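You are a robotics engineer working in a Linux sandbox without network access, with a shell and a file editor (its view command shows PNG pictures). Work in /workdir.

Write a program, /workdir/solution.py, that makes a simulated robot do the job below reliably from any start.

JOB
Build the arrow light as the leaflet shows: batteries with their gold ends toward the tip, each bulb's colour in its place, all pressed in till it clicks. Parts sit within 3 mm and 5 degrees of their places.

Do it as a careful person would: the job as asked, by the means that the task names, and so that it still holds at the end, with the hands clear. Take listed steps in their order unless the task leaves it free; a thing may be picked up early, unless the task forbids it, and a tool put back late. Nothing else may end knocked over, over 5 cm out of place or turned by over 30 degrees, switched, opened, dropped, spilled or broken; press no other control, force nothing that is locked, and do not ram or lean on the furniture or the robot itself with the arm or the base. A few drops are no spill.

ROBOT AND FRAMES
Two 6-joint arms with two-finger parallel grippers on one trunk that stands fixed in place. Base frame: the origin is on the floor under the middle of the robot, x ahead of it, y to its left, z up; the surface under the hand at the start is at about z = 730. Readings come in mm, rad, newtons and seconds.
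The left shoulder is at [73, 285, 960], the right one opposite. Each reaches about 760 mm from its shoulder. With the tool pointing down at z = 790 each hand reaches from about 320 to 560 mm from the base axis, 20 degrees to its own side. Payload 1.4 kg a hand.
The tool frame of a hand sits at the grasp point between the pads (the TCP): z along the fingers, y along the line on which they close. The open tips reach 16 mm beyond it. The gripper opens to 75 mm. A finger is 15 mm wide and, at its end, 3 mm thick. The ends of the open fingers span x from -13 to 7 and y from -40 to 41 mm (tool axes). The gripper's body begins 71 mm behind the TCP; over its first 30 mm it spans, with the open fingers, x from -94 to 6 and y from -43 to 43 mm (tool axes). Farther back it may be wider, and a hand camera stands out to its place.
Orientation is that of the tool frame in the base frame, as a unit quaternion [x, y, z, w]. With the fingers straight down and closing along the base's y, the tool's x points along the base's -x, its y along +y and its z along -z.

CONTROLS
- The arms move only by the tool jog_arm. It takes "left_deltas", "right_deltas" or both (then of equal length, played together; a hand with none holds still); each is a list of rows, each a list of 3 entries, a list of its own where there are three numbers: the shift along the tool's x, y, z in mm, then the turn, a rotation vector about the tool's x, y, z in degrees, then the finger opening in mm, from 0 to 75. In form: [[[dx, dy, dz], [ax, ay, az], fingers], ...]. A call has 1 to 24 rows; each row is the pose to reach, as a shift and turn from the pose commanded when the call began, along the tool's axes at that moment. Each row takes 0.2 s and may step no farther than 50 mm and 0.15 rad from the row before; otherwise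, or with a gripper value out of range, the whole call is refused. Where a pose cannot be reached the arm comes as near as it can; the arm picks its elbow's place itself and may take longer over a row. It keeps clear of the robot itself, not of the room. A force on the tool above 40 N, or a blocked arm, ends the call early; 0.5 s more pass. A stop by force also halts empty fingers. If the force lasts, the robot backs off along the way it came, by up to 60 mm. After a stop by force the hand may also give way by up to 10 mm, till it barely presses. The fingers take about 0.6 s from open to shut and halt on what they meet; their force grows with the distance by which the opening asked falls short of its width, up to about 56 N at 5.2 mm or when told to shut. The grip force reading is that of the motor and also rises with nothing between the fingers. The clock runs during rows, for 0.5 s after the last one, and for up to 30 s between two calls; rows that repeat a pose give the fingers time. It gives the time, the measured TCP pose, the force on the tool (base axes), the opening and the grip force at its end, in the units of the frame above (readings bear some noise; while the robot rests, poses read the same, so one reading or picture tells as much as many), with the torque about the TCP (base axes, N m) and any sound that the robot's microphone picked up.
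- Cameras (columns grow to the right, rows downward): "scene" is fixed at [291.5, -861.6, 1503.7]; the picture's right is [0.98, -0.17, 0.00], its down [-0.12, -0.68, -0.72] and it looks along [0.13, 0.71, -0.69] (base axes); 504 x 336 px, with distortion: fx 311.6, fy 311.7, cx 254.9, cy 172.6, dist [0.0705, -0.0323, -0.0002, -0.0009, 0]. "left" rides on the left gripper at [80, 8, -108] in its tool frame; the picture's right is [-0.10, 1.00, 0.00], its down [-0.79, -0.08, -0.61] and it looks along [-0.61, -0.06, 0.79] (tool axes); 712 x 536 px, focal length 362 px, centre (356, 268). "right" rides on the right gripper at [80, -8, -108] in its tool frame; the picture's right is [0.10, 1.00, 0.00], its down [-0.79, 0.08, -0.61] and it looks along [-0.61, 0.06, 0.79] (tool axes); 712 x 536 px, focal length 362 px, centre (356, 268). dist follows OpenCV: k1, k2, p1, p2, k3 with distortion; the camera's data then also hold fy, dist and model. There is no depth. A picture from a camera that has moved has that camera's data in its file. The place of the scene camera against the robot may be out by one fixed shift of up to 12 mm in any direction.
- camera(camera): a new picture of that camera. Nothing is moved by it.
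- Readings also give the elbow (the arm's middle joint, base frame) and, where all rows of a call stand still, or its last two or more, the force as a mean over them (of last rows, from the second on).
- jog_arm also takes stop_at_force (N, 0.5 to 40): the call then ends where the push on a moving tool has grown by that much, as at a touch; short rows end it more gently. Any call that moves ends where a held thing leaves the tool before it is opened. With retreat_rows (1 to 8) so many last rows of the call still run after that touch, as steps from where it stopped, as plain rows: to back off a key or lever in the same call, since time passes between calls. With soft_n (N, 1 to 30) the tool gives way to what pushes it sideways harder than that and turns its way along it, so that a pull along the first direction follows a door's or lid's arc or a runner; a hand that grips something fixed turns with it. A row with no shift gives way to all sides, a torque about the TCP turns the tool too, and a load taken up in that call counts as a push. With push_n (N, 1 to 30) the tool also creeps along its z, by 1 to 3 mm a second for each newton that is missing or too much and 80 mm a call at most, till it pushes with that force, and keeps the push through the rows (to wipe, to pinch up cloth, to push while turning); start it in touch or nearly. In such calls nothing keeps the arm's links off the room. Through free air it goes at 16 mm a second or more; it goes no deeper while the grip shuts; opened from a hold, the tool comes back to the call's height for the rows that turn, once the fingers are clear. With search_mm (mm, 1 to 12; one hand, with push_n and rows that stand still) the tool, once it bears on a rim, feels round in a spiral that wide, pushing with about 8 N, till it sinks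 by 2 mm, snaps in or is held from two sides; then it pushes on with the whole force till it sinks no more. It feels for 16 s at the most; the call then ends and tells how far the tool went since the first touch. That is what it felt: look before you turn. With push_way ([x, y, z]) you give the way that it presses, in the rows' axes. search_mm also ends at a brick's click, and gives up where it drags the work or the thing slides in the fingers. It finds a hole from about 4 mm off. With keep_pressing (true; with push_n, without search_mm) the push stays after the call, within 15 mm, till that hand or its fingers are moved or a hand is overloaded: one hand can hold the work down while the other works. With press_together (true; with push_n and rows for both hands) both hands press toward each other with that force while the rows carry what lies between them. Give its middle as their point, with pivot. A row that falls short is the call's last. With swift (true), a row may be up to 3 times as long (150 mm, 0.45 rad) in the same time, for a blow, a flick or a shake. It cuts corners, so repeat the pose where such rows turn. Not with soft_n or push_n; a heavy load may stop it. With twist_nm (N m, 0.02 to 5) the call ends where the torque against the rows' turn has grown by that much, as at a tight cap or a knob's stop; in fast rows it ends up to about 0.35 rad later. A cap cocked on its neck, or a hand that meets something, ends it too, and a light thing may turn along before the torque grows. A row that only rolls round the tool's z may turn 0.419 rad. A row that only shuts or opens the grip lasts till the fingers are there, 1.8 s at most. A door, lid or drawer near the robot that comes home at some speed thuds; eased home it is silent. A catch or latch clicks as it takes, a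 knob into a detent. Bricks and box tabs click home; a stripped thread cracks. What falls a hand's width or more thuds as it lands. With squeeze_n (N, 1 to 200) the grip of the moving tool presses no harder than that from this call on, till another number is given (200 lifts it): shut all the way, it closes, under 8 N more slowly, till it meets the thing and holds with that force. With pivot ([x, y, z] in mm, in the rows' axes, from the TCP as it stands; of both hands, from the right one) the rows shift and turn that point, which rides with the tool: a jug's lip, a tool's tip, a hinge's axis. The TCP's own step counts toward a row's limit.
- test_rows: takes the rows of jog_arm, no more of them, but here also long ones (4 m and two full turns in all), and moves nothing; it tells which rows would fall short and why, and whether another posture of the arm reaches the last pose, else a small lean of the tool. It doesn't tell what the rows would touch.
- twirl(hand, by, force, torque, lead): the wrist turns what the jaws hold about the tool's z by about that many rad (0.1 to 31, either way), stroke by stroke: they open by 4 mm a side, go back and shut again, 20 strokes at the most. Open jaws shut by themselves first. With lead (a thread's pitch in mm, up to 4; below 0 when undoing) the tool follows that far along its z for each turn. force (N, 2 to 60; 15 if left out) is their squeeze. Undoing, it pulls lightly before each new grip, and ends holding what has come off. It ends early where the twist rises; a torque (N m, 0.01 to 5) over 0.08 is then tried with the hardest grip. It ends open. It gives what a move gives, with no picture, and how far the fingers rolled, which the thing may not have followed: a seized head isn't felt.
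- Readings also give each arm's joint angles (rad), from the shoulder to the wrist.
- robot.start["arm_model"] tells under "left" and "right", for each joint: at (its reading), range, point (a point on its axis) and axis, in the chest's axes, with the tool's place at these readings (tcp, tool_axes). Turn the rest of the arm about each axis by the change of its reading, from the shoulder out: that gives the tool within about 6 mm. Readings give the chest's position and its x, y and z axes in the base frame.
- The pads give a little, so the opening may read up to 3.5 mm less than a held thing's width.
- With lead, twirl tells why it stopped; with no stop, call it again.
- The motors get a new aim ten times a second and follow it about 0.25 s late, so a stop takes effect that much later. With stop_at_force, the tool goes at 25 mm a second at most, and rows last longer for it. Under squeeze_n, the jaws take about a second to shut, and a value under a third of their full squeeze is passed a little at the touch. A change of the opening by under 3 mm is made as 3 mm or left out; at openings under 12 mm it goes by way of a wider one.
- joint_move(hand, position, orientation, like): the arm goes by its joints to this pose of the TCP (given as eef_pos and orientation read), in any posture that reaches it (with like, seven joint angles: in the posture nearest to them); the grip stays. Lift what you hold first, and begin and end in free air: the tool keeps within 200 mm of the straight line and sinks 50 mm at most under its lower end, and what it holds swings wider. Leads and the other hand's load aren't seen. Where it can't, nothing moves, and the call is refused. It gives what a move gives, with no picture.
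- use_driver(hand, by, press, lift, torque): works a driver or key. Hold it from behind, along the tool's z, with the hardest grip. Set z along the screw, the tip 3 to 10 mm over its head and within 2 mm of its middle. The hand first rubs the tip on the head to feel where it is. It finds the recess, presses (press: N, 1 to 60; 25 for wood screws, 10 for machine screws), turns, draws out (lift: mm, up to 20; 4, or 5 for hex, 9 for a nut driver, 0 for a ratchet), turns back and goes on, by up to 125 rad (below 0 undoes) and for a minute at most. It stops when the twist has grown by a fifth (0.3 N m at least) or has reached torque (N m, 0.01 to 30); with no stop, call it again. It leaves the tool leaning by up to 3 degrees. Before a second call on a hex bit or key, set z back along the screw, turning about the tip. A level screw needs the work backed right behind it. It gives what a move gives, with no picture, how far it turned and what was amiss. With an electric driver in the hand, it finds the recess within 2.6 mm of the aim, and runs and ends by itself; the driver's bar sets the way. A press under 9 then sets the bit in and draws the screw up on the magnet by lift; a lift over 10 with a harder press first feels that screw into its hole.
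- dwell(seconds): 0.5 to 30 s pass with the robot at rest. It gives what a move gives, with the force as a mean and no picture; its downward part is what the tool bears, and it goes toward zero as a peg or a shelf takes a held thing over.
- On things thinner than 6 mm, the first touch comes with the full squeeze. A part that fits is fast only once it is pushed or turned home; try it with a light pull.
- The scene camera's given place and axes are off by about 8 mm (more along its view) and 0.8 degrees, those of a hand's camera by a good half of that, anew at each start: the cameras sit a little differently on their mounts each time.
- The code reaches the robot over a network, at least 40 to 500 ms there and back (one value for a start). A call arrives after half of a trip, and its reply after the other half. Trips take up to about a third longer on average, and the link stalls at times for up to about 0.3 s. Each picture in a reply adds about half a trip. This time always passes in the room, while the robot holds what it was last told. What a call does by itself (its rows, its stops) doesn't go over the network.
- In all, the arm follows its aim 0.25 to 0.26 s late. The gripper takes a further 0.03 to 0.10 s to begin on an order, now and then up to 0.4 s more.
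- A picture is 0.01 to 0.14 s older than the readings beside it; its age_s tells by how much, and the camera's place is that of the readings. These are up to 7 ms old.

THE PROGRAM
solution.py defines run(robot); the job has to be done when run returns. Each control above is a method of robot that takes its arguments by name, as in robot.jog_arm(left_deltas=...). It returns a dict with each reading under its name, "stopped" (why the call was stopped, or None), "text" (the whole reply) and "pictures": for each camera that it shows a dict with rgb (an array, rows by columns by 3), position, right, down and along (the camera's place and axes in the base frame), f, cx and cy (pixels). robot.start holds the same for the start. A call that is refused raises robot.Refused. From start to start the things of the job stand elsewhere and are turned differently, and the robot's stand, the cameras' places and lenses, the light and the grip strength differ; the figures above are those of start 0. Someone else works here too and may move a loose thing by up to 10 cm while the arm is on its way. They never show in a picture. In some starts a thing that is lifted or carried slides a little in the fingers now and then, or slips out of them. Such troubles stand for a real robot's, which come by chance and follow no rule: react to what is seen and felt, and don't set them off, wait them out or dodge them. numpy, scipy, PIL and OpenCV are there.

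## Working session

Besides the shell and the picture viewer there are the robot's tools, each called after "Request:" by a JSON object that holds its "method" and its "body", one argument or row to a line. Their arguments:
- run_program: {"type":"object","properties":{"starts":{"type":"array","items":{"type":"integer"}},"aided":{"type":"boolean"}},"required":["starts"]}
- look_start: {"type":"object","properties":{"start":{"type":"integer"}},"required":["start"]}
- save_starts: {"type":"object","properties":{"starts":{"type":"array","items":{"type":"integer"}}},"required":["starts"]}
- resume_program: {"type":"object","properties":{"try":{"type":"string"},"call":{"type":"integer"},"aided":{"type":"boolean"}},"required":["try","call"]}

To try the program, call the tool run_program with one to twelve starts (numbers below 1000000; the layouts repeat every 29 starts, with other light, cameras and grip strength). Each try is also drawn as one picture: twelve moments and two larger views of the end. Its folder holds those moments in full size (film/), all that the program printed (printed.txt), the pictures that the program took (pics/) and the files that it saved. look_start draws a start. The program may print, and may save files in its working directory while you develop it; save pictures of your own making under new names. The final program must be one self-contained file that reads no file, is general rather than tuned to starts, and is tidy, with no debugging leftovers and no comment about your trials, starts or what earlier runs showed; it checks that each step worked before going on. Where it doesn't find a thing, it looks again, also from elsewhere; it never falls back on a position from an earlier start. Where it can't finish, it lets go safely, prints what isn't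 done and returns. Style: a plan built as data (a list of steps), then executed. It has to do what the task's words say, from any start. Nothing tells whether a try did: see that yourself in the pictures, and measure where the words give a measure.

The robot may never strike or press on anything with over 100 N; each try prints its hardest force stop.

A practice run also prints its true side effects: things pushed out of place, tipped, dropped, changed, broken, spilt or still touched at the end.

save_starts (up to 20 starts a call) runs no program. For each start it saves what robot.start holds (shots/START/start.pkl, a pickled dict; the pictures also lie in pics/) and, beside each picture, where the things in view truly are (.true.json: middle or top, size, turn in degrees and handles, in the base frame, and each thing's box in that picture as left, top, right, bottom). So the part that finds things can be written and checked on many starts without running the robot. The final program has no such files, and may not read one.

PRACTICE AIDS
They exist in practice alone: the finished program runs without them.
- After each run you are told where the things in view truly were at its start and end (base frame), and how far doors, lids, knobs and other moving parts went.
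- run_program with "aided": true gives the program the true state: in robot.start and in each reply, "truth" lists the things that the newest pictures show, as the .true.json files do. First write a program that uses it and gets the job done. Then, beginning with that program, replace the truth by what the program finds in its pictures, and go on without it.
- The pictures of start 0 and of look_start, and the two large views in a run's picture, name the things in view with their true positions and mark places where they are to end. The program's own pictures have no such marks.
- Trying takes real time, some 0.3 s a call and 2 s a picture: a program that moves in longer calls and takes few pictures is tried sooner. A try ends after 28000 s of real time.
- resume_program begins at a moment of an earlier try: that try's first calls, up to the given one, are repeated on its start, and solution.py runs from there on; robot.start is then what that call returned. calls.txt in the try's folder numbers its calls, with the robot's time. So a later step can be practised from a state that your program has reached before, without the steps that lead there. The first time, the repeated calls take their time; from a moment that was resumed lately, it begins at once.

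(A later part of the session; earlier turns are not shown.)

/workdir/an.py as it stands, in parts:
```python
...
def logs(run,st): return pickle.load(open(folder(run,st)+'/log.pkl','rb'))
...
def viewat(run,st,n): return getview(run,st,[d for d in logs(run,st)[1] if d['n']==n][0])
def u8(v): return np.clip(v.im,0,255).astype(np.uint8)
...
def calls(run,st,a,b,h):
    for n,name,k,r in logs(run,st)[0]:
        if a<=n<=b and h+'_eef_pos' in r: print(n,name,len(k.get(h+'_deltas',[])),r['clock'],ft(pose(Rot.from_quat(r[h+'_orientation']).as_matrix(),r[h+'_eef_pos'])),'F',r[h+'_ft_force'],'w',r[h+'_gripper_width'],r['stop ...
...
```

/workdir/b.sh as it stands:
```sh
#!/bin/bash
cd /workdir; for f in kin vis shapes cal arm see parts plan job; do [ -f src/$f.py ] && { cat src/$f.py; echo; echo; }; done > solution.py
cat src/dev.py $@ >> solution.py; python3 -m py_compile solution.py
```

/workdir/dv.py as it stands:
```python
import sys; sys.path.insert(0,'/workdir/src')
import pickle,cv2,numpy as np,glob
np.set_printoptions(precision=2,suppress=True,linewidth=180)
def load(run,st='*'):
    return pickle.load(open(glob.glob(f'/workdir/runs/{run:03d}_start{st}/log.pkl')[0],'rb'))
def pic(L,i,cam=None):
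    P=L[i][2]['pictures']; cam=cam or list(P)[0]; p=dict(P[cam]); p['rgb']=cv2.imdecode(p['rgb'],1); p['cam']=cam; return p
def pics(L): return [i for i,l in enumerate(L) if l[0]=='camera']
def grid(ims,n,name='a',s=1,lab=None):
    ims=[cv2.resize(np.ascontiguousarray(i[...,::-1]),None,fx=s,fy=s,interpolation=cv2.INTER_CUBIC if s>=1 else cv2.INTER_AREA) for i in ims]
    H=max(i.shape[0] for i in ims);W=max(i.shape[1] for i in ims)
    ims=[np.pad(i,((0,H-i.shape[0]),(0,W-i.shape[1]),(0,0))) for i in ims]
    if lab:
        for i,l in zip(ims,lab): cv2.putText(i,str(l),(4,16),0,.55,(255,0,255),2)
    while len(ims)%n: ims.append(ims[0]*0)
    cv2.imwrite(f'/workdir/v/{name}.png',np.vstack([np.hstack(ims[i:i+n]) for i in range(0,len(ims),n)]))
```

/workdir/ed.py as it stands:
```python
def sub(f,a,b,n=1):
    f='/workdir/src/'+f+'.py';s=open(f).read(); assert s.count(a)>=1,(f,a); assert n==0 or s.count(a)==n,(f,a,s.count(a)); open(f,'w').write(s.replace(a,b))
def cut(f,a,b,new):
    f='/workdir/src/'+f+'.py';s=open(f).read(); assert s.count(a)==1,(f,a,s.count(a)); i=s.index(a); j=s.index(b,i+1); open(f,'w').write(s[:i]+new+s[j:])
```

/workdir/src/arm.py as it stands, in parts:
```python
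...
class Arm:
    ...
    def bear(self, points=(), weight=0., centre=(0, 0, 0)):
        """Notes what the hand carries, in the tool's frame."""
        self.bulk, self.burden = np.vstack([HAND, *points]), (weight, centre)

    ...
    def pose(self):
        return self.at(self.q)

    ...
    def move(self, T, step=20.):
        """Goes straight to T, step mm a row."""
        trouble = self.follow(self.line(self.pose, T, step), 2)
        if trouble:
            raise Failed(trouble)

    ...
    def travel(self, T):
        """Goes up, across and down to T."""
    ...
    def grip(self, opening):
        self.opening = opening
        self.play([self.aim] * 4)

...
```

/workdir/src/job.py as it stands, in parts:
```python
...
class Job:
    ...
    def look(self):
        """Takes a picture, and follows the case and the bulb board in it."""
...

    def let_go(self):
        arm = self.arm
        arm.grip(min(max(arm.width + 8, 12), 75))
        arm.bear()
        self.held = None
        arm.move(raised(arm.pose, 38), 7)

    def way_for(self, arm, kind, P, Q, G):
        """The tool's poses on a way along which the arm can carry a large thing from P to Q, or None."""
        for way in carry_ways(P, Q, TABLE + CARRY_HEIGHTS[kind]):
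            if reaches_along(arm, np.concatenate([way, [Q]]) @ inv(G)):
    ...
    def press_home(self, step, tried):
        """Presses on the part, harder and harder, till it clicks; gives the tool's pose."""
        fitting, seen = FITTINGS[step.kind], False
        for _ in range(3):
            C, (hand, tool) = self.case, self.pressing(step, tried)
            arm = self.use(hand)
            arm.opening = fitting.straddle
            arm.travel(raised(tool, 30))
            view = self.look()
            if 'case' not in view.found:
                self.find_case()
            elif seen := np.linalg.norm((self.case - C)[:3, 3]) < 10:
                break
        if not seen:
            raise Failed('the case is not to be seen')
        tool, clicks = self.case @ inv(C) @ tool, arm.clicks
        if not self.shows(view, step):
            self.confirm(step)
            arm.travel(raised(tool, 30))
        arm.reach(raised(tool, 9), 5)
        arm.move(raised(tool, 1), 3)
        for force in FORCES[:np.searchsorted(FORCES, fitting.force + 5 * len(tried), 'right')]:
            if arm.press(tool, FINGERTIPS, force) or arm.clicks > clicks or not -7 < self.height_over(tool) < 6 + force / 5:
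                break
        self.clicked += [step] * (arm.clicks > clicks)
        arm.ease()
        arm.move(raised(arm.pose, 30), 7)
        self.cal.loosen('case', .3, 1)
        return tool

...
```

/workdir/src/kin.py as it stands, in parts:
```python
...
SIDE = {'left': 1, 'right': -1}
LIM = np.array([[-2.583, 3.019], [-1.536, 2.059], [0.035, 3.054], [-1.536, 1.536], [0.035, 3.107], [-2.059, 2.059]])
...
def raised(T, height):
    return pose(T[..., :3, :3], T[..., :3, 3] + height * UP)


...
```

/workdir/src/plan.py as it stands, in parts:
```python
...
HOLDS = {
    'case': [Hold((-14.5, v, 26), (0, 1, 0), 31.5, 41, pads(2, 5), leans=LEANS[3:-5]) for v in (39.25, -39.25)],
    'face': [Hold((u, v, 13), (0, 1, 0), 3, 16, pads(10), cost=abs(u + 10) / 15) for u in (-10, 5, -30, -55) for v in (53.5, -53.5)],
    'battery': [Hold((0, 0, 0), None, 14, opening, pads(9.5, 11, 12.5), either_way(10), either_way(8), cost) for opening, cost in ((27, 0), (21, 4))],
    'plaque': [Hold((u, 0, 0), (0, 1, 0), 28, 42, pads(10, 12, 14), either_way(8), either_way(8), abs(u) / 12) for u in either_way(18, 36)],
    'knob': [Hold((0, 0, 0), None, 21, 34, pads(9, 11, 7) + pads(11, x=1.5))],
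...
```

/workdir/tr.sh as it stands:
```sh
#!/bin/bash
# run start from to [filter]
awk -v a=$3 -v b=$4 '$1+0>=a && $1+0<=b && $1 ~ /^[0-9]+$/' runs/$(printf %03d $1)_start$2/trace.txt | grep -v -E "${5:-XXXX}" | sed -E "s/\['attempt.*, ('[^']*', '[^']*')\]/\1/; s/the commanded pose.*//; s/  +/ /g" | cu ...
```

```bash
cd /workdir && cat src/arm.py; cat src/dev.py
```

```text
# ---------------------------------------------------------------- moving an arm

STIFFNESS = np.array([80., 80, 80, 10, 10, 10])
LAG = np.array([7.5, 20, 14, 23, 16.5, 13]) / 1000
RUN_UP = np.array([5, 4, 4, 6, 6, 6]) / 1000
HAND = np.array([(x, s * y, z) for s in (-1, 1) for x, y, z in
                 [(0, 24, 16), (-96, 50, -49), (10, 66, -66), (-96, 60, -190), (78, 24, -98), (104, 24, -112), (96, 24, -138)]])
CLEAR = TABLE + 90
STAND_FRONT, STAND_TOP, LEAFLET = 182., 925., 680.
REST = {'left': pose(down(40), [230, 470, 960]), 'right': pose(down(-40), [230, -470, 960])}


class Failed(Exception):
    """A move or a step did not work out."""


class Lost(Failed):
    """A thing was not found anywhere on the table."""


def camera_pose(picture):
    axes = np.array([picture['right'], picture['down'], picture['along']]).T
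    return pose(Rot.from_matrix(axes).as_matrix(), picture['position'])


def in_room(T, slack=0):
    """Whether the hand is off the robot's stand, by slack less than usual, and its body short of the leaflet, which leans back."""
    x, y, z = np.moveaxis(apply(T, HAND), -1, 0)
    off_stand = (x > STAND_FRONT - slack) | (z > STAND_TOP - 3 * slack)
    off_leaflet = (x < np.maximum(LEAFLET, T[..., 0, 3:]) + .45 * (z - TABLE)) | (y < -200) | (HAND[:, 2] > 0)
    return ((z > TABLE - 20) & off_stand & off_leaflet).all(-1)


class Arm:
    """Drives one soft arm by joint angles, leading each joint by the lag that friction causes."""

    def __init__(self, robot, hand, calibration):
        self.robot, self.hand, self.cal = robot, hand, calibration
        self.opening, self.aim, self.sure, self.clicks = 75., None, False, 0
        self.trim = np.array([np.zeros(6), np.zeros(6), [0, -.009, -.005, 0, 0, 0]])
        self.bear()
        self.take(robot.start)
        self.bracket = inv(fk(hand, self.q)) @ camera_pose(robot.start['pictures'][hand])

    def bear(self, points=(), weight=0., centre=(0, 0, 0)):
        """Notes what the hand carries, in the tool's frame."""
        self.bulk, self.burden = np.vstack([HAND, *points]), (weight, centre)

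    def take(self, reply):
        self.reply = reply
        self.clicks += 'snap' in str(reply.get('heard'))
        read = pose(Rot.from_quat(reply[self.hand + '_orientation']).as_matrix(), reply[self.hand + '_eef_pos'])
        self.q = ik(self.hand, read)
        self.width, self.force = reply[self.hand + '_gripper_width'], np.array(reply[self.hand + '_ft_force'])

    def picture(self):
        """Takes a picture; its camera's place is also the freshest reading of the joints."""
        reply = self.robot.camera(camera=self.hand)
        picture = reply['pictures'][self.hand]
        self.clicks += 'snap' in str(reply.get('heard'))
        self.q = ik(self.hand, camera_pose(picture) @ inv(self.bracket))
        return picture, self.q, self.width

    def at(self, q):
        return self.cal.tool(self.hand, q)

    @property
    def pose(self):
        return self.at(self.q)

    def joints(self, T):
        return self.cal.joints(self.hand, T)

    def margin(self, T):
        """How far the joints are from their limits, and the elbow from straight, with the tool at T."""
        q = self.joints(T)
        return np.minimum(np.minimum(q - LIM[:, 0], LIM[:, 1] - q).min(-1), q[..., 2] - .45)

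    def sync(self, q=None):
        """Tells the arm an absolute aim, from which later rows count."""
        q = np.clip(self.q if q is None else q, LIM[:, 0] + .06, LIM[:, 1] - .06)
        T = fk(self.hand, q)
        try:
            self.take(self.robot.joint_move(hand=self.hand, position=T[:3, 3].tolist(), like=np.insert(q, 2, 0).tolist(),
                                            orientation=Rot.from_matrix(T[:3, :3]).as_quat().tolist()))
        except self.robot.Refused:
            self.aim = self.q if self.aim is None else self.aim
            return False
        self.aim, self.sure = (self.q, False) if self.reply['stopped'] else (q, True)
        return self.sure

    def jog(self, steps, **options):
        """Sends rows of turns and shifts; gives why the arm did not get to their end, or None."""
        rows = [[s[3:].tolist(), np.degrees(s[:3]).tolist(), float(self.opening)] for s in steps]
        try:
            self.take(self.robot.jog_arm(**{self.hand + '_deltas': rows}, **options))
        except self.robot.Refused as refusal:
            return str(refusal)
        return self.reply['stopped'] or ('out of reach' if 'out of reach' in self.reply['text'] else None)

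    def play(self, aims):
        """Goes through the joint aims; gives why the arm did not get to their end, or None."""
        path, last = [], self.aim
        for q in aims:
            q = np.clip(q, LIM[:, 0] + .055, LIM[:, 1] - .055)
            step = gap(fk(self.hand, last), fk(self.hand, q))
            n = int(max(np.linalg.norm(step[:3]) / .135, np.linalg.norm(step[3:]) / 44)) + 1
            path += [last + (q - last) * (i + 1) / n for i in range(n)]
            last = q
        while path:
            part, path = path[:24], path[24:]
            trouble = self.jog([gap(fk(self.hand, self.aim), fk(self.hand, q)) for q in part])
            if trouble:
                self.aim, self.sure = self.q, False
                return trouble
            self.aim = part[-1]
        return None

    def lead(self, q, way):
        """How far each joint's aim has to be ahead of q as it moves that way (1, -1 or 0); friction grows with the load."""
        sag, lag = self.sag(q), LAG.copy()
        lag[1] *= np.linalg.norm(fk(self.hand, q)[:2, 3] - [60, 300 * SIDE[self.hand]]) / 350
        return sag + way * (lag + .55 * np.abs(sag)) + self.trim[way, range(6)]

    def follow(self, path, hold=1):
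        """Follows joint angles, each joint led in the way that it moves."""
        aims, last, way = [], self.q, np.zeros(6, int)
        for q in path:
            moving = np.abs(q - last) > .0015
            way, last = np.where(moving, np.sign(q - last), way).astype(int), np.where(moving, q, last)
            aims.append(q + self.lead(q, way))
        return self.play(aims + aims[-1:] * hold)

    def line(self, start, end, step):
        """Joint angles along the straight way between two poses of the tool."""
        d = gap(start, end)
        n = int(max(np.linalg.norm(d[3:]), np.linalg.norm(d[:3]) * 220) / step) + 1
        way = np.array([nudge(start, d * (i + 1) / n) for i in range(n)])
        if self.margin(way).min() < -.1:
            raise Failed('out of reach')
        return list(self.joints(way))

    def move(self, T, step=20.):
        """Goes straight to T, step mm a row."""
        trouble = self.follow(self.line(self.pose, T, step), 2)
        if trouble:
            raise Failed(trouble)

    def reach(self, T, step):
        """Goes straight to T and makes up for a miss, learning from it, unless the hand bears on something."""
        for _ in range(3):
            start = self.q
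            self.move(T, step)
            if self.force[2] > 3.5:
                return
            moved = np.where(np.abs(self.q - start) > .003, np.sign(self.q - start), 0).astype(int)
            self.trim[moved, range(6)] += .7 * np.clip(self.joints(T) - self.q, -.015, .015) * np.abs(moved)
            self.trim = np.clip(self.trim, -.016, .016)
            if np.linalg.norm((self.pose - T)[:3, 3]) < 2 + self.burden[0] / 3:
                return

    def descend(self, T, high, low):
        """Comes down over T from high to low. Each joint takes a run-up, so that friction errs alike every time."""
        path = self.joints(raised(T, np.linspace(high, low, 5)[:, None]))
        start = path[0] - np.where(path[-1] - path[0] < -.0015, -1, 1) * RUN_UP
        if trouble := self.follow(self.line(self.pose, raised(T, high), 7) + [start, start, path[0], *path], 2):
            raise Failed(trouble)

    def above(self, q):
        """q, or the joint angles nearby at which the hand and its load clear all things."""
        T = self.at(q)
        x, _, z = apply(T, self.bulk).T
        lack = (np.interp(x, [STAND_FRONT - 22, STAND_FRONT], [STAND_TOP, CLEAR]) - z).max()
        if lack <= 0:
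            return q
        inward = unit([60 - T[0, 3], 300 * SIDE[self.hand] - T[1, 3], 0])
        choices = pose(T[:3, :3], T[:3, 3] + lack * UP + np.outer([0, 10, 20, 40, 60], inward))
        return self.joints(choices[np.minimum(self.margin(choices), .03).argmax()])

    def travel(self, T):
        """Goes up, across and down to T."""
        if self.margin(T) < .02:
            raise Failed('out of reach')
        if not self.sure:
            if self.aim is not None:
                self.play([self.above(self.q)])
            self.sync()
        goal = self.joints(T)
        a, b = self.above(self.q), self.above(goal)
        n = int(max(np.abs(b - a) / [.085, .1, .1, .12, .12, .12])) + 1
        rise = [] if a is self.q else self.line(self.pose, self.at(a), 25)
        fall = [] if b is goal else self.line(self.at(b), T, 20)
        trouble = self.follow(rise + [self.above(a + (b - a) * (i + 1) / n) for i in range(n)] + fall)
        if trouble == 'out of reach' and self.sync(b):
            trouble = self.follow(self.line(self.pose, T, 20))
        if trouble:
            raise Failed(trouble)
        self.sync(self.aim)

    def grip(self, opening):
        self.opening = opening
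        self.play([self.aim] * 4)

    def load(self, force, point, q):
        """The lead of the joints that pushes down with force at a point of the tool."""
        T, J = fk(self.hand, q + self.cal.offset(self.hand), True)
        return J.T @ np.r_[-UP, np.cross(T[:3, :3] @ point, -UP)] * force / 1000 / STIFFNESS

    def sag(self, q):
        """The lead that bears what the hand carries."""
        return -self.load(*self.burden, q)

    def press(self, T, point, force):
        """Presses down with a point of the tool, on the vertical through the pose T."""
        T = raised(T, self.pose[2, 3] - T[2, 3])
        q, lower = self.joints(T), self.joints(raised(T, -2))
        return self.play([q + self.load(force, point, q) + self.sag(q) + .8 * LAG * np.sign(lower - q)] * 3)

    def push(self, force, **search):
        """Lets the robot's own force control push down, and feel round for a hole if so told."""
        way = fk(self.hand, self.q + self.cal.offset(self.hand))[:3, :3].T @ -UP
        self.jog(np.zeros((3, 6)), push_n=force, push_way=way.tolist(), **search)
        self.aim, self.sure = self.q, False

    def ease(self):
        """Stops pressing."""
        if self.sure:
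            self.play([self.q + self.sag(self.q)] * 2)
        else:
            self.sync(self.q + self.sag(self.q))

    def viewpoint(self, target, distance, spin=None, unlike=None):
        """A tool pose from which the camera sees target ahead of the fingers.

        spin is the wanted turn of the hand, unlike a direction of view from which to keep away."""
        target = np.asarray(target, float)
        lean, roll, twist, far = combinations((-10, 0, 10, 20, 30, 40, 50), (-15, 0, 15), range(-90, 91, 30), (1, 1.25, 1.6))
        R = rz(heading(target[:2] - [60, 300 * SIDE[self.hand]])) @ ry(-lean) @ rx(roll) @ down(twist)
        sight = ry(-19)[:, 2]
        T = pinned(R, self.cal.mount(self.hand)[:3, 3] + np.outer(far * distance, sight), target)
        cost = 3 * np.arccos(-(R @ sight)[:, 2]) ** 2 + 4 * (far - 1) + .25 * np.abs(self.joints(T) - self.q).max(1)
        cost += 0 if spin is None else np.abs(twist - spin) / 30
        cost += 0 if unlike is None else 8 * np.maximum(0, .5 - np.arccos(np.minimum(1, R @ sight @ unlike)))
        cost[(self.margin(T) < .16) | ~in_room(T) | (apply(T, self.bulk)[..., 2].min(1) < CLEAR - 5)] = np.inf
        if np.isinf(cost.min()):
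            raise Failed('no place to look from')
        return T[cost.argmin()]
import pickle, io, os, time, traceback
np.set_printoptions(precision=1, suppress=True, linewidth=200)
cv2.setNumThreads(1)
G_ = globals()
class Log:
    """Development wrapper that records every call."""
    def __init__(s, robot):
        s.r = robot; s.start = robot.start; s.Refused = robot.Refused; s.log = []; s.n = 0; s.truth = robot.start.get('truth'); s.clock = 0; s.views = []; s.fails = 0; s.f = open('trace.txt', 'w')
    def say(s, *a):
        print(f'{s.n:4d} {s.clock:5.0f}', *a, file=s.f, flush=True)
    def __getattr__(s, n):
        if n.startswith('__'): raise AttributeError(n)
        def f(**k):
            s.n += 1
            try: r = getattr(s.r, n)(**k)
            except s.Refused as e:
                s.say('   # REFUSED', n, str(e)[:150]); raise
            s.log.append((s.n, n, k, {a: b for a, b in r.items() if a != 'pictures'})); s.last = r; s.clock = r.get('clock', s.clock)
            if n == 'camera': s.truth = r.get('truth')
            for line in r['text'].split('\n'):
                if (':' not in line[:45] and 'allow a turn' not in line and line != 'taken') or any(w in line for w in ('sound', 'click', 'heard', 'thud')): s.say('   #', line[:200])
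            if r.get('stopped'): s.say('   # STOP', r['stopped'][:200])
            return r
        return f
    def save(s):
        pickle.dump((s.log, s.views), open('log.pkl', 'wb'))
def named():
    d = {k: v for k, v in G_.items() if isinstance(v, type) and v.__module__ == Job.__module__}
    d.update(UP=UP, CLOSED=CLOSED); d.update({f'P{i}': s for i, s in enumerate(PLAN)}); d.update({f'H{k}{i}': h for k in HOLDS for i, h in enumerate(HOLDS[k] + SPARE_HOLDS.get(k, []))})
    d.update({'L' + k: v[0] for k, v in LARGE.items()})
    return d
def dump(job, robot, path):
    ids = {id(v): k for k, v in named().items()}; ids[id(robot)] = 'robot'
    class P(pickle.Pickler):
        def persistent_id(s, o): return ids.get(id(o))
    for a in job.arms.values(): a.reply = None
    P(open(path, 'wb')).dump((robot.n, job))
def restore(path, robot):
    d = named(); d['robot'] = robot
    class U(pickle.Unpickler):
        def persistent_load(s, k): return d[k]
    n, job = U(open(path, 'rb')).load()
    if robot is not None: robot.n = n
    job.working_poses = working_poses()
    return job
def f3(C): return f'({C[0,3]:.1f},{C[1,3]:.1f},{heading(C[:2,0]):.1f})'
def fp(p): return f'{p.kind} {p.place} ax{p.T[:3, 2 if p.kind in ROUND else 0].round(2).tolist()} flat={p.flat} s{p.score:.0f}'
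def ft(T): return f'{T[:3,3]} lean{np.degrees(np.arcsin(-T[2,0])):.0f} roll{np.degrees(np.arcsin(T[2,1])):.0f} yaw{heading(-T[:2,0]):.0f}'
def fg(h): return f'{h.G[:3,3]} z{h.G[:3,2].round(2).tolist()} x{h.G[:3,0].round(2).tolist()}'
KEY = {'battery': 'battery', 'plaque': 'plaque', 'knob': 'knob', 'face': 'teal', 'case': 'light case', 'red': 'red push', 'yellow': 'yellow push', 'blue': 'blue push'}
def terr(R, kind, T):
    X = apply(T, [0, 0, {'face': 9, 'case': 24}.get(kind, -9 * (kind in GLOBES))])
    c = [t for t in R.truth or [] if KEY[kind] in t['name']]
    if not c: return ''
    t = min(c, key=lambda t: np.linalg.norm(X - t['centre']))
    return f'err{X - t["centre"]}' + (f' dyaw{(heading(T[:2,0]) - t["yaw"] + 180) % 360 - 180:.1f}' if kind not in ROUND and 'yaw' in t else '')
def instrument(R):
    def wrap(cls, name, after=None, before=None):
        old = getattr(cls, name)
        def new(s, *a, **k):
            if before: R.say(name, before(s, *a, **k))
            r = old(s, *a, **k)
            if after: R.say(name, after(s, r, *a, **k))
            return r
        setattr(cls, name, new)
    def looked(s, v):
        R.views.append(dict(n=R.n, hand=v.hand, q=v.q, camera=v.camera, tool=v.tool, white=s.sight.white[v.hand], width=s.arm.width, mount=s.cal.mount(v.hand), found=set(v.found), truth=R.truth,
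                            things={k: s.cal.thing(k) for k in s.cal.height}, held=s.held and (s.held.part.kind, s.held.G), closed=s.sight.closed))
        return f'{v.hand[0]} {sorted(v.found)} ' + (f3(s.case) + ' ' + terr(R, 'case', s.case) if 'case' in v.found else '')
    wrap(Job, 'look', looked)
    wrap(Job, 'survey', lambda s, r: f'{ {k: f3(s.cal.thing(k)) for k in s.cal.height} }\n' + '\n'.join('        ' + fp(p) for p in s.loose))
    wrap(Job, 'inspect', lambda s, r, p: f'{fp(r)} {terr(R, r.kind, r.T)}' if r else f'NONE at {fp(p)}')
    wrap(Job, 'close_on', lambda s, r, p, g: f'width {s.arm.width:.1f} G {fg(s.held)}', lambda s, p, g: f'{s.arm.hand} {fp(p)} {terr(R, p.kind, p.T)} tool {ft(g.tool)} cost {g.cost:.1f} hold {g.hold.point} {g.hold.width}')
    wrap(Job, 'feel', lambda s, r, v, **k: f'w{s.arm.width:.1f} {fg(s.held)} {terr(R, s.held.part.kind, v.tool @ s.held.G)}')
    wrap(Job, 'move_case', None, lambda s, g: f'{f3(s.case)} -> {f3(g)}')
    wrap(Job, 'set_aside', lambda s, r, *a: fp(s.loose[-1]), lambda s, *a: '')
    wrap(Job, 'lower', lambda s, r, st, t, se: f'h{r:.1f} off{(s.arm.pose - t)[:2, 3]} F{s.arm.force} search {se}', lambda s, st, t, se: ft(t))
    wrap(Job, 'miss', lambda s, r, st: f'{r[0]} turn {r[1]}')
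    wrap(Job, 'neighbour_in_the_way', None, lambda s, p: fp(p))
    wrap(Job, 'disown', None, lambda s, st: st.name)
    wrap(Job, 'height_over', lambda s, r, t: f'{r:.1f} F{s.arm.force}')
    wrap(Job, 'shows', lambda s, r, v, st: f'{r} {terr(R, st.kind, s.case @ st.seat)}')
    wrap(Job, 'press_home', lambda s, r, st, h: f'clicked {st in s.clicked}', lambda s, st, h: f'hard {len(h)}')
    wrap(Job, 'recover', None, lambda s: f'held {bool(s.held)} width {s.arm.width:.1f}')
    wrap(Job, 'drop_it', None, lambda s: '')
    wrap(Job, 'find_case', None, lambda s: '')
    wrap(Arm, 'reach', lambda s, r, T, st: f'{(s.pose - T)[:3, 3]} F{s.force[2]:.1f}')
    wrap(Arm, 'push', None, lambda s, *a, **k: f'{a} {k}')
    old = Job.attempt
    def attempt(s, step, again):
        R.fails = R.fails * again + again
        if R.fails > 5 or R.clock > 2300: raise Lost('development limit')
        try: return old(s, step, again)
        except Failed as e:
            R.say('FAILED', e, [f'{f.name}:{f.lineno}' for f in traceback.extract_tb(e.__traceback__)][1:]); raise
    Job.attempt = attempt
def run(robot):
    R = Log(robot); instrument(R); cfg = {}
    if os.path.exists('/workdir/cfg.py'): exec(open('/workdir/cfg.py').read(), cfg)
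    first, last = 0, cfg.get('last', 99)
    if cfg.get('resume') and robot.start['clock'] > 1:
        job = restore(cfg['resume'], R); first = int(cfg['resume'].split('/c')[-1].split('.')[0])
        for a in job.arms.values(): a.sure = False; a.take(robot.start)
    else: job = Job(R)
    try:
        for i, step in list(enumerate(PLAN))[first:last + 1]:
            dump(job, R, f'c{i}.pkl'); R.say(f'======== {i} {step.name} cpu {time.process_time():.0f}')
            ok = job.do(step); R.save()
            if not ok: print('GAVE UP', step.name); break
        else: dump(job, R, f'c{i + 1}.pkl')
        job.finish(); print('clicked', len(job.clicked), 'clock', R.clock, 'cpu', round(time.process_time()))
    except Exception:
        R.say(traceback.format_exc()); print(traceback.format_exc()[-600:])
    finally: R.save()
```

```bash
cd /workdir && python3 -c "
exec(open('an.py').read())
calls(39,68,975,1015,'right'); print(); calls(39,72,865,900,'right')"; ./tr.sh 39 68 975 1015
```

```text
975 jog_arm 5 1760.7 [ 329.4 -336.3  763.8] lean-32 roll2 yaw-74 F [-0.7, 0.1, 0.2] w 38.3  
976 jog_arm 3 1761.9 [ 330.3 -338.5  762.8] lean-32 roll3 yaw-74 F [-0.5, -0.8, 0.5] w 38.3  
977 jog_arm 7 1763.9 [ 326.5 -336.   738.7] lean-33 roll2 yaw-74 F [-2.9, 1.2, 2.9] w 38.0  
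978 jog_arm 3 1765.1 [ 326.6 -335.6  738.6] lean-33 roll2 yaw-74 F [-3.5, 1.1, 3.4] w 38.0  
979 jog_arm 3 1766.3 [ 326.5 -336.5  738.5] lean-33 roll2 yaw-74 F [-1.7, 0.3, 2.8] w 38.0  
980 jog_arm 4 1768.0 [ 327.6 -336.9  738.7] lean-33 roll2 yaw-74 F [-1.0, 1.4, 2.8] w 24.8  
981 jog_arm 10 1770.6 [ 325.5 -335.4  775.2] lean-33 roll2 yaw-75 F [1.2, -0.4, -1.1] w 24.8  
983 jog_arm 23 1776.0 [427.6  44.  833.5] lean40 roll4 yaw-24 F [0.8, 0.1, 0.9] w 24.8  
984 joint_move 0 1776.8 [427.9  43.7 833.2] lean40 roll4 yaw-24 F [0.4, 1.0, 0.8] w 24.8  
986 jog_arm 12 1780.2 [431.1  42.9 809.3] lean41 roll4 yaw-24 F [0.8, -0.4, 0.0] w 24.8  
987 jog_arm 4 1781.7 [432.8  42.4 802.9] lean41 roll4 yaw-23 F [0.1, -0.3, 3.9] w 24.8  
989 jog_arm 2 1782.9 [433.   42.5 804.6] lean42 roll4 yaw-23 F [0.5, 0.0, 1.7] w 24.8  
990 jog_arm 4 1784.5 [433.1  42.3 804.6] lean42 roll4 yaw-23 F [0.0, 1.1, 0.8] w 32.7  
991 jog_arm 8 1786.7 [430.4  37.9 827.8] lean41 roll3 yaw-22 F [-0.1, -0.6, -2.1] w 32.7  
992 jog_arm 14 1790.2 [443.   35.4 850.1] lean1 roll5 yaw-49 F [-1.1, -1.1, 0.2] w 21.4  
993 joint_move 0 1791.0 [442.7  35.7 850.2] lean1 roll5 yaw-49 F [-1.0, -0.4, 0.5] w 21.4  
995 jog_arm 5 1793.3 [470.9   7.4 855.9] lean-14 roll4 yaw-50 F [-3.3, -1.7, -0.3] w 21.4  
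996 joint_move 0 1794.1 [471.8   8.3 857.9] lean-14 roll5 yaw-50 F [-3.4, -2.5, -0.8] w 21.4  
998 jog_arm 24 1799.9 [401.3  30.5 855. ] lean7 roll-6 yaw47 F [2.3, 3.8, 0.0] w 21.4  
999 jog_arm 13 1803.1 [393.7  56.4 886. ] lean-3 roll-19 yaw96 F [2.5, 3.3, 0.6] w 21.4  
1000 joint_move 0 1803.9 [394.4  56.8 886.2] lean-3 roll-19 yaw96 F [2.7, 3.2, 0.2] w 21.4  
1002 jog_arm 24 1809.7 [440.4  12.7 900.7] lean5 roll17 yaw-2 F [-2.2, -1.2, 0.2] w 20.8  
1003 jog_arm 5 1811.3 [454.4   6.6 909.5] lean-3 roll21 yaw-17 F [-3.3, -1.5, -1.3] w 20.8  
1004 joint_move 0 1812.1 [454.4   6.9 909.7] lean-3 roll21 yaw-17 F [-3.0, -0.8, -0.3] w 20.8  
1006 jog_arm 6 1814.2 [446.2  -4.5 916.8] lean-14 roll13 yaw-47 F [3.5, 2.3, 0.3] w 20.8  
1007 joint_move 0 1815.0 [446.4  -4.4 916.9] lean-14 roll13 yaw-47 F [2.6, 1.8, 0.6] w 20.8  
1009 jog_arm 23 1821.1 [299.3 -58.5 929.8] lean3 roll1 yaw40 F [2.1, 1.9, 0.2] w 20.5  
1010 joint_move 0 1821.9 [299.3 -58.7 929.8] lean3 roll1 yaw40 F [2.7, 1.6, 0.7] w 20.5  
1012 jog_arm 7 1824.3 [469.9 -63.7 925.9] lean16 roll1 yaw26 F [-3.7, -1.0, -0.5] w 20.5  
1013 joint_move 0 1825.1 [470.1 -63.7 926. ] lean16 roll1 yaw26 F [-1.7, -0.5, 0.4] w 20.5  
1015 jog_arm 8 1827.7 [ 568.7 -206.6  910.8] lean24 roll0 yaw8 F [-3.0, -0.7, 0.7] w 20.5  

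865 jog_arm 8 1699.8 [ 323.2 -286.4  745. ] lean-35 roll-0 yaw65 F [-1.6, -0.7, 1.5] w 37.7  
866 jog_arm 4 1701.5 [ 323.2 -286.5  745. ] lean-35 roll-0 yaw65 F [-2.0, -1.2, 1.4] w 24.2  
867 jog_arm 10 1704.3 [ 319.6 -289.2  782.1] lean-36 roll1 yaw65 F [1.9, 0.8, -1.3] w 24.2  
869 jog_arm 24 1710.6 [419.5  -9.7 849.5] lean30 roll-10 yaw10 F [-1.7, -3.4, 1.3] w 24.2  
870 jog_arm 7 1712.8 [429.1  60.6 823.4] lean38 roll4 yaw-8 F [1.1, 0.4, 0.7] w 24.2  
871 joint_move 0 1713.8 [429.1  60.7 822.3] lean38 roll4 yaw-8 F [0.4, -0.2, 1.0] w 24.2  
873 jog_arm 12 1717.8 [430.7  61.9 797.6] lean40 roll3 yaw-5 F [0.1, -0.3, 1.6] w 24.2  
874 jog_arm 4 1719.4 [433.   60.4 792.5] lean40 roll3 yaw-5 F [-0.6, -1.0, 4.3] w 24.2  
876 jog_arm 2 1721.2 [433.3  60.7 793.6] lean40 roll2 yaw-5 F [-1.2, -1.1, 4.0] w 24.2  
877 jog_arm 4 1722.8 [432.9  61.  793.5] lean40 roll2 yaw-5 F [1.1, 0.8, -0.2] w 32.2  
878 jog_arm 8 1725.2 [431.4  57.3 818.2] lean39 roll1 yaw-4 F [0.1, 0.0, -2.3] w 32.2  
879 jog_arm 20 1730.0 [436.3  54.1 846.2] lean-0 roll0 yaw-66 F [-3.9, -2.4, 0.0] w 21.4  
880 joint_move 0 1731.0 [436.   54.5 845.4] lean-1 roll0 yaw-66 F [-3.9, -2.8, -0.5] w 21.4  
882 jog_arm 6 1733.5 [452.5  25.5 856.3] lean-15 roll9 yaw-46 F [4.0, 1.7, 0.2] w 21.4  
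883 joint_move 0 1734.4 [452.3  25.8 856.7] lean-15 roll9 yaw-46 F [3.4, 1.1, -0.3] w 21.4  
885 jog_arm 24 1740.5 [391.9  41.2 859. ] lean6 roll-5 yaw51 F [-1.9, -2.3, -0.2] w 21.2  
886 jog_arm 13 1743.9 [393.4  66.3 893.4] lean-6 roll-16 yaw100 F [-2.3, -3.9, -1.4] w 21.2  
887 joint_move 0 1744.9 [393.5  66.1 893.3] lean-6 roll-16 yaw100 F [-1.2, -3.4, -0.4] w 21.2  
889 jog_arm 24 1751.2 [429.1  28.6 883.7] lean-1 roll14 yaw1 F [-3.0, -1.7, 0.2] w 21.2  
890 jog_arm 5 1753.1 [445.5  27.2 892. ] lean-8 roll16 yaw-15 F [-2.3, -1.5, -0.4] w 21.2  
891 joint_move 0 1754.0 [445.5  27.5 892.3] lean-8 roll16 yaw-15 F [-0.2, 0.1, 0.1] w 21.2  
893 jog_arm 6 1756.6 [443.4  24.3 918. ] lean-15 roll10 yaw-45 F [3.3, 2.1, 0.5] w 21.2  
894 joint_move 0 1757.5 [443.1  24.2 916.7] lean-15 roll9 yaw-45 F [3.9, 2.5, 1.0] w 21.2  
896 jog_arm 23 1763.9 [302.1 -69.3 931.4] lean-0 roll1 yaw40 F [1.8, 1.6, 0.8] w 21.2  
897 joint_move 0 1764.9 [302.1 -69.8 931.2] lean-0 roll1 yaw40 F [2.1, 1.7, -0.2] w 21.2  
899 jog_arm 7 1768.2 [457.7 -85.  922.9] lean10 roll0 yaw26 F [-2.9, -1.2, -0.4] w 21.2  
900 joint_move 0 1769.2 [457.  -85.8 923.1] lean10 roll0 yaw26 F [-3.0, -1.8, -1.6] w 21.2  
 976 1762 reach [-0.1 -0. 0.9] F0.5
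 979 1766 reach [-3.8 2. 1. ] F2.8
 979 1766 height_over 1.8 F[-1.7 0.3 2.8]
 980 1768 close_on width 24.8 G [-4.5 0. 5.6] z[-0.62, 0.0, -0.78] x[-0.78, 0.0, 0.62]
 982 1771 look r [] 
 982 1771 feel w24.8 [-3.6 0.3 5.1] z[-0.62, -0.02, -0.78] x[-0.78, 0.02, 0.62] err[-3.4 1.8 0.5]
 985 1777 look r ['board', 'case'] (368.1,23.7,-48.4) err[-3.9 0.7 0. ] dyaw0.6
 985 1777 feel w24.8 [-2.9 0.1 3.2] z[-0.63, -0.02, -0.78] x[-0.78, 0.01, 0.63] err[-2.5 0.4 -0.7]
 985 1777 lower [435.8 22.5 791.2] lean39 roll-1 yaw-18
 986 1780 height_over 5.8 F[ 0.8 -0.4 0. ]
 987 1782 height_over 0.5 F[ 0.1 -0.3 3.9]
 987 1782 lower h0.5 off[ 3. -0.5] F[ 0.1 -0.3 3.9] search False
 988 1782 look r ['case'] (368.6,23.2,-48.3) err[-3.4 0.2 0. ] dyaw0.7
 988 1782 feel w24.8 [-2.6 -0.1 2.8] z[-0.63, -0.02, -0.78] x[-0.78, 0.02, 0.63] err[-3.3 0.1 -0.3]
 988 1782 miss [-1.6 0.6 0.2] turn [-0.8 -0.6 0. ]
 991 1787 press_home hard 0
 994 1791 look r ['case'] (368.5,23.1,-48.4) err[-3.5 0.1 0. ] dyaw0.6
 994 1791 shows False err[ 4.2 -12.4 -34.5]
 997 1794 look r ['case'] (369.0,23.1,-48.3) err[-3. 0.1 0. ] dyaw0.7
 997 1794 shows False err[-16.3 6.7 -48.5]
1001 1804 look r ['case'] (368.8,23.3,-48.3) err[-3.2 0.3 0. ] dyaw0.7
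1001 1804 shows False err[ 27.5 3.9 -70.5]
1005 1812 look r ['case'] (368.9,23.2,-48.3) err[-3.1 0.2 0. ] dyaw0.7
1005 1812 shows False err[ 1.6 10.8 -96.5]
1005 1812 disown blue bulb on the wing
1005 1812 FAILED the blue bulb on the wing is not in its place 'press_home:2398', 'confirm:2362'
1005 1812 recover held False width 20.8
1008 1815 look r ['case'] (368.9,23.2,-48.4) err[-3.1 0.2 0. ] dyaw0.6
1011 1822 look r ['case'] (368.9,23.4,-48.3) err[-3.1 0.4 0. ] dyaw0.7
1014 1825 look r ['case'] (369.0,23.3,-48.4) err[-3. 0.3 0. ] dyaw0.6
```

```bash
cd /workdir && python3 -c "
exec(open('an.py').read())
grid([u8(viewat(39,68,n)) for n in (985,988,994,997)]+[u8(viewat(39,72,n)) for n in (875,881)],2)
print(HOLDS['blue'])
for n in (985,988,994,997):
  d=viewat(39,68,n).d
  for t in d['truth']:
    if 'blue' in t['name']: print(n,t['name'],t['centre'],t.get('size'))
"
```

```text
[Hold(point=(0, 0, 0), closing=None, width=25.7, opening=38, pads=[(-2.0, 0, 6), (-2.0, 0, 8), (-2.0, 0, 10)], skews=[0, -15, 15, -30, 30], rolls=[0, -10, 10, -20, 20], cost=0, leans=(-36, -33, -28, -20, -10, -5, 0, 5, 10, 20, 28, 34, 39, 43, 47, 51), flips=(0, 180)), Hold(point=(0, 0, 0), closing=None, width=25.7, opening=32, pads=[(-2.0, 0, 6), (-2.0, 0, 8), (-2.0, 0, 10)], skews=[0, -15, 15, -30, 30], rolls=[0, -10, 10, -20, 20], cost=4, leans=(-36, -33, -28, -20, -10, -5, 0, 5, 10, 20, 28, 34, 39, 43, 47, 51), flips=(0, 180))]
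985 blue and gold battery [311.0, 93.0, 751.0] [50.0, 14.0, 14.0]
985 blue push-in bulb [321.0, 131.0, 781.0] [26.0, 26.0, 47.0]
985 blue push-in bulb [338.0, 12.0, 781.0] [26.0, 26.0, 47.0]
985 blue push-in bulb [439.0, 22.0, 812.0] [26.0, 26.0, 47.0]
988 blue and gold battery [311.0, 93.0, 751.0] [50.0, 14.0, 14.0]
988 blue push-in bulb [321.0, 131.0, 781.0] [26.0, 26.0, 47.0]
988 blue push-in bulb [338.0, 12.0, 781.0] [26.0, 26.0, 47.0]
988 blue push-in bulb [444.0, 21.0, 782.0] [26.0, 26.0, 47.0]
994 blue and gold battery [311.0, 93.0, 751.0] [50.0, 14.0, 14.0]
994 blue push-in bulb [321.0, 131.0, 781.0] [26.0, 26.0, 47.0]
994 blue push-in bulb [338.0, 12.0, 781.0] [26.0, 26.0, 47.0]
994 blue push-in bulb [436.0, 33.0, 815.0] [26.0, 26.0, 47.0]
997 blue and gold battery [311.0, 93.0, 751.0] [50.0, 14.0, 14.0]
997 blue push-in bulb [321.0, 131.0, 781.0] [26.0, 26.0, 47.0]
997 blue push-in bulb [338.0, 12.0, 781.0] [26.0, 26.0, 47.0]
997 blue push-in bulb [457.0, 14.0, 829.0] [26.0, 26.0, 47.0]
```

View /workdir/v/a.png

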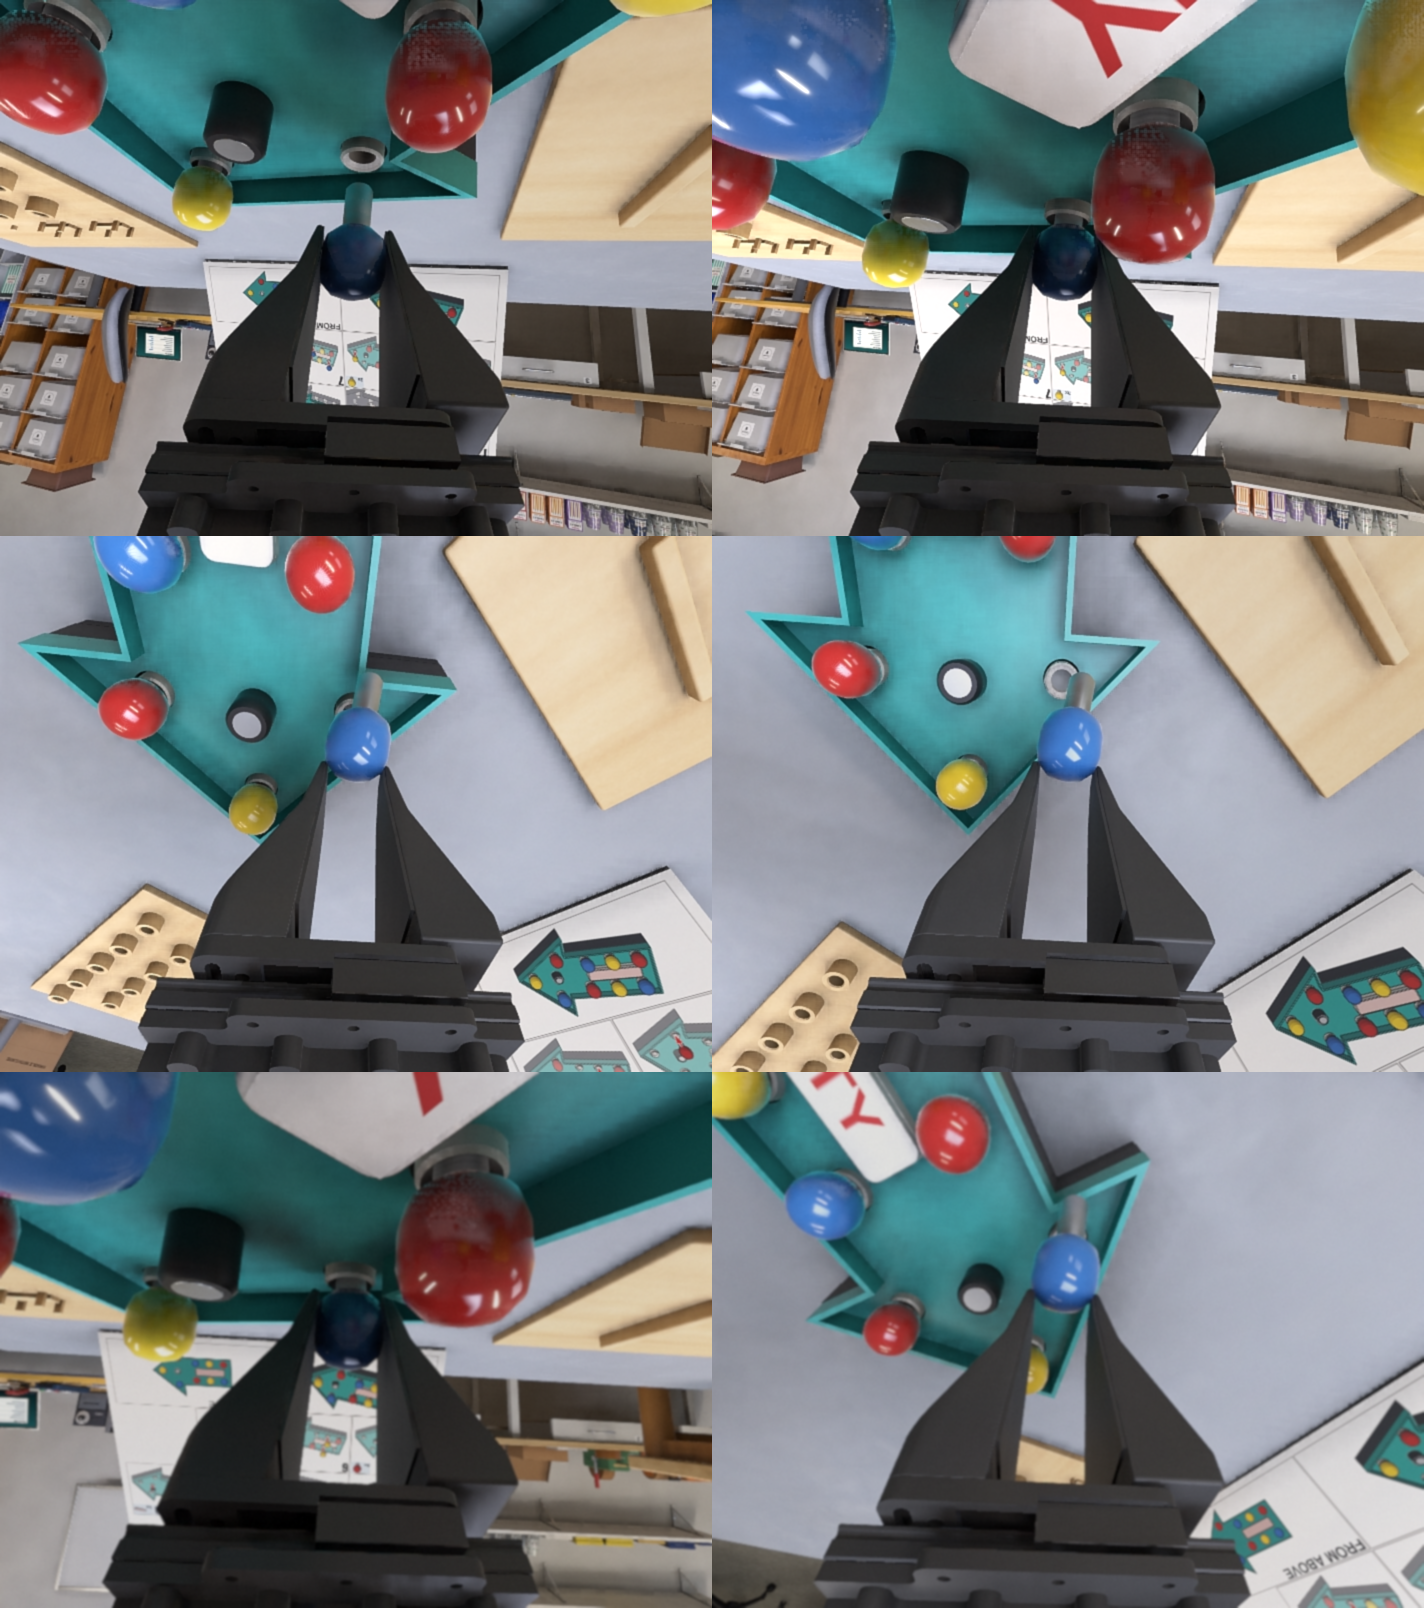

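```bash
cd /workdir && cat > t70.py <<'EOF'
exec(open('an.py').read())
np.set_printoptions(precision=3,suppress=True)
print(LIM.T)
for run,st,ns in ((39,68,(990,991)),(39,72,(877,878))):
    for n,name,k,r in logs(run,st)[0]:
        if n in ns: print(n,r['right_joint angles'],r['right_eef_pos'],[np.round(x[0],1).tolist() for x in k['right_deltas']][-3:], r['text'][-200:] if 0 else '')
# all releases: how far did the hand rise?
import re
R=[]
for run in (38,39):
  for f in sorted(glob.glob(f'runs/{run:03d}_start*')):
    st=int(f.split('start')[1]); L=logs(run,st)[0]
    for a,b,c in zip(L,L[1:],L[2:]):
        for h in ('left','right'):
            key=h+'_deltas'
            if key in b[2] and key in c[2] and len(b[2][key])==4 and len(c[2][key])==8 and h+'_gripper_width' in a[3] and b[3][h+'_gripper_width']-a[3][h+'_gripper_width']>5:
                q=np.delete(c[3][h+'_joint angles'],2)
                R.append((c[3][h+'_eef_pos'][2]-b[3][h+'_eef_pos'][2],run,st,c[0],h,np.minimum(q-LIM[:,0],LIM[:,1]-q).min(),q[2],np.hypot(*(np.array(c[3][h+'_eef_pos'][:2])-[60,300*SIDE[h]]))))
R.sort()
print(len(R),np.percentile([r[0] for r in R],[0,1,5,25,50,75,100]))
for r in R[:25]: print('%.1f %d %d %d %s lim %.2f elbow %.2f r %.0f'%r)
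EOF
python3 t70.py
```

```text
[[-2.583 -1.536  0.035 -1.536  0.035 -2.059]
 [ 3.019  2.059  3.054  1.536  3.107  2.059]]
990 [0.88, 0.819, 0.0, 1.457, 0.506, 2.22, 1.129] [433.1, 42.3, 804.6] [[0.0, 0.0, 0.0], [0.0, 0.0, 0.0], [0.0, 0.0, 0.0]] 
991 [0.878, 0.778, 0.0, 1.426, 0.602, 2.22, 1.126] [430.4, 37.9, 827.8] [[-32.8, 4.4, -33.8], [-32.8, 4.4, -33.8], [-32.8, 4.4, -33.8]] 
877 [0.874, 0.82, 0.0, 1.511, 0.316, 2.087, 0.808] [432.9, 61.0, 793.5] [[0.0, 0.0, 0.0], [0.0, 0.0, 0.0], [0.0, 0.0, 0.0]] 
878 [0.873, 0.778, 0.0, 1.471, 0.424, 2.087, 0.806] [431.4, 57.3, 818.2] [[-34.1, 5.1, -36.5], [-34.1, 5.1, -36.5], [-34.1, 5.1, -36.5]] 
551 [23.2 26.2 30.3 34.6 36.3 37.5 46.3]
23.2 39 68 991 right lim 0.89 elbow 1.43 r 501
24.5 38 58 377 right lim 1.01 elbow 1.44 r 540
24.5 39 72 712 right lim 0.99 elbow 2.06 r 472
24.7 39 72 878 right lim 1.02 elbow 1.47 r 515
25.6 39 72 516 right lim 0.42 elbow 1.62 r 411
26.1 39 72 822 right lim 1.12 elbow 1.94 r 416
26.3 39 72 635 right lim 1.22 elbow 1.83 r 486
27.2 38 58 915 right lim 0.43 elbow 1.42 r 451
27.7 39 68 482 right lim 0.59 elbow 1.29 r 461
27.7 39 68 888 right lim 1.24 elbow 1.81 r 511
27.8 38 62 909 right lim 1.02 elbow 2.03 r 407
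27.9 39 72 450 right lim 1.18 elbow 1.88 r 486
27.9 39 72 784 right lim 1.02 elbow 2.04 r 491
28.0 39 72 331 right lim 0.42 elbow 1.27 r 454
28.5 39 72 748 right lim 0.75 elbow 1.98 r 275
29.0 39 68 824 right lim 0.95 elbow 2.10 r 450
29.1 38 58 310 right lim 0.48 elbow 0.98 r 476
29.3 38 58 160 right lim 0.73 elbow 1.28 r 464
29.3 39 68 761 right lim 1.17 elbow 1.88 r 496
29.5 39 68 640 right lim 0.78 elbow 1.92 r 397
29.5 39 72 580 right lim 0.88 elbow 2.18 r 421
29.6 38 62 832 right lim 0.15 elbow 1.69 r 360
29.7 39 72 675 right lim 0.64 elbow 2.42 r 270
29.9 39 68 931 right lim 1.10 elbow 1.96 r 424
29.9 39 68 968 right lim 0.47 elbow 2.44 r 276
```

```bash
cd /workdir && cp -r src src_old11 && python3 - <<'EOF'
exec(open('ed.py').read())
sub('job','''    def let_go(self):
        arm = self.arm
        arm.grip(min(max(arm.width + 8, 12), 75))
        arm.bear()
        self.held = None
        arm.move(raised(arm.pose, 38), 7)
''','''    def let_go(self):
        """Opens the fingers and takes them up clear of the part."""
        arm = self.arm
        arm.grip(min(max(arm.width + 8, 12), 75))
        arm.bear()
        self.held, clear = None, raised(arm.pose, 40)
        arm.move(clear, 7)
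        if (lack := clear[2, 3] - arm.pose[2, 3]) > 5:
            arm.move(raised(clear, lack), 7)
''')
sub('job','''            arm.opening = fitting.straddle
            arm.travel(raised(tool, 30))
            view = self.look()
''','''            arm.travel(raised(tool, 30))
            arm.grip(fitting.straddle)
            view = self.look()
''')
EOF
./b.sh; echo "last=99
resume='/workdir/runs/039_start68/c14.pkl'" > cfg.py; ./tr.sh 39 68 0 90 'reach|height_over' | tail -50
```

```text
 0 0 ======== 0 case cpu 1
 40 74 survey {'face': '(530.7,247.7,-90.2)', 'case': '(554.4,-61.8,-91.2)', 'board': '(559.4,-394.0,-89.8)'}
 40 74 find_case 
 43 109 look r ['case'] (554.3,-61.7,-91.2) err[-1.7 1.3 0. ] dyaw-0.2
 43 109 move_case (554.3,-61.7,-91.2) -> (370.0,20.0,-48.0)
 46 114 look r ['case'] (554.2,-61.7,-91.2) err[-1.8 1.3 0. ] dyaw-0.2
 46 114 close_on right case [554.2 -61.7 730. ] ax[-0.02, -1.0, -0.0] flat=False s0 err[-1.8 1.3 0. ] dyaw-0.2 tool [515.2 -48.7 757.6] lean10 roll0 yaw89 cost 2.5 hold (-14.5
 53 125 close_on width 31.4 G [ 19.2 -39.2 26.9] z[-0.18, 0.0, -0.98] x[0.98, -0.0, -0.18]
 55 130 # STOP stopped in row 9 (right hand): the held thing left the tool; 
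 55 130 FAILED stopped in row 9 (right hand): the held thing left the tool; 
 55 130 recover held True width 0.0
 56 131 drop_it 
 57 133 find_case 
 60 136 look r ['case'] (516.0,-61.5,-92.1) err[-3. 3.5 0. ] dyaw0.9
 60 136 move_case (516.0,-61.5,-92.1) -> (370.0,20.0,-48.0)
 63 142 look r ['case'] (516.6,-63.0,-92.4) err[-2.4 2. 0. ] dyaw0.6
 63 142 close_on right case [516.6 -63. 730. ] ax[-0.04, -1.0, -0.0] flat=False s0 err[-2.4 2. 0. ] dyaw0.6 tool [477.9 -49. 757.8] lean5 roll0 yaw88 cost 2.0 hold (-14.5, -39
 67 149 close_on width 31.4 G [ 14.5 -39.3 25.9] z[-0.09, 0.0, -1.0] x[1.0, -0.0, -0.09]
 77 170 find_case 
 80 174 look r ['case'] (367.2,22.2,-48.2) err[-4.8 0.2 0. ] dyaw0.8
 80 174 ======== 1 battery at the tail cpu 49
 83 180 look r ['board'] 
 83 180 inspect battery [ 562.9 -402.5 746.1] ax[-1.0, -0.03, -0.0] flat=True s41 err[-0.1 1.5 0.1]
 86 188 look r ['board'] 
 86 188 close_on right battery [ 564. -402.9 746. ] ax[-1.0, -0.02, 0.0] flat=True s41 err[ 1. 1.1 -0. ] tool [ 561. -403. 756.8] lean5 roll0 yaw1 cost 3.8 hold (0, 0, 0) 14
```

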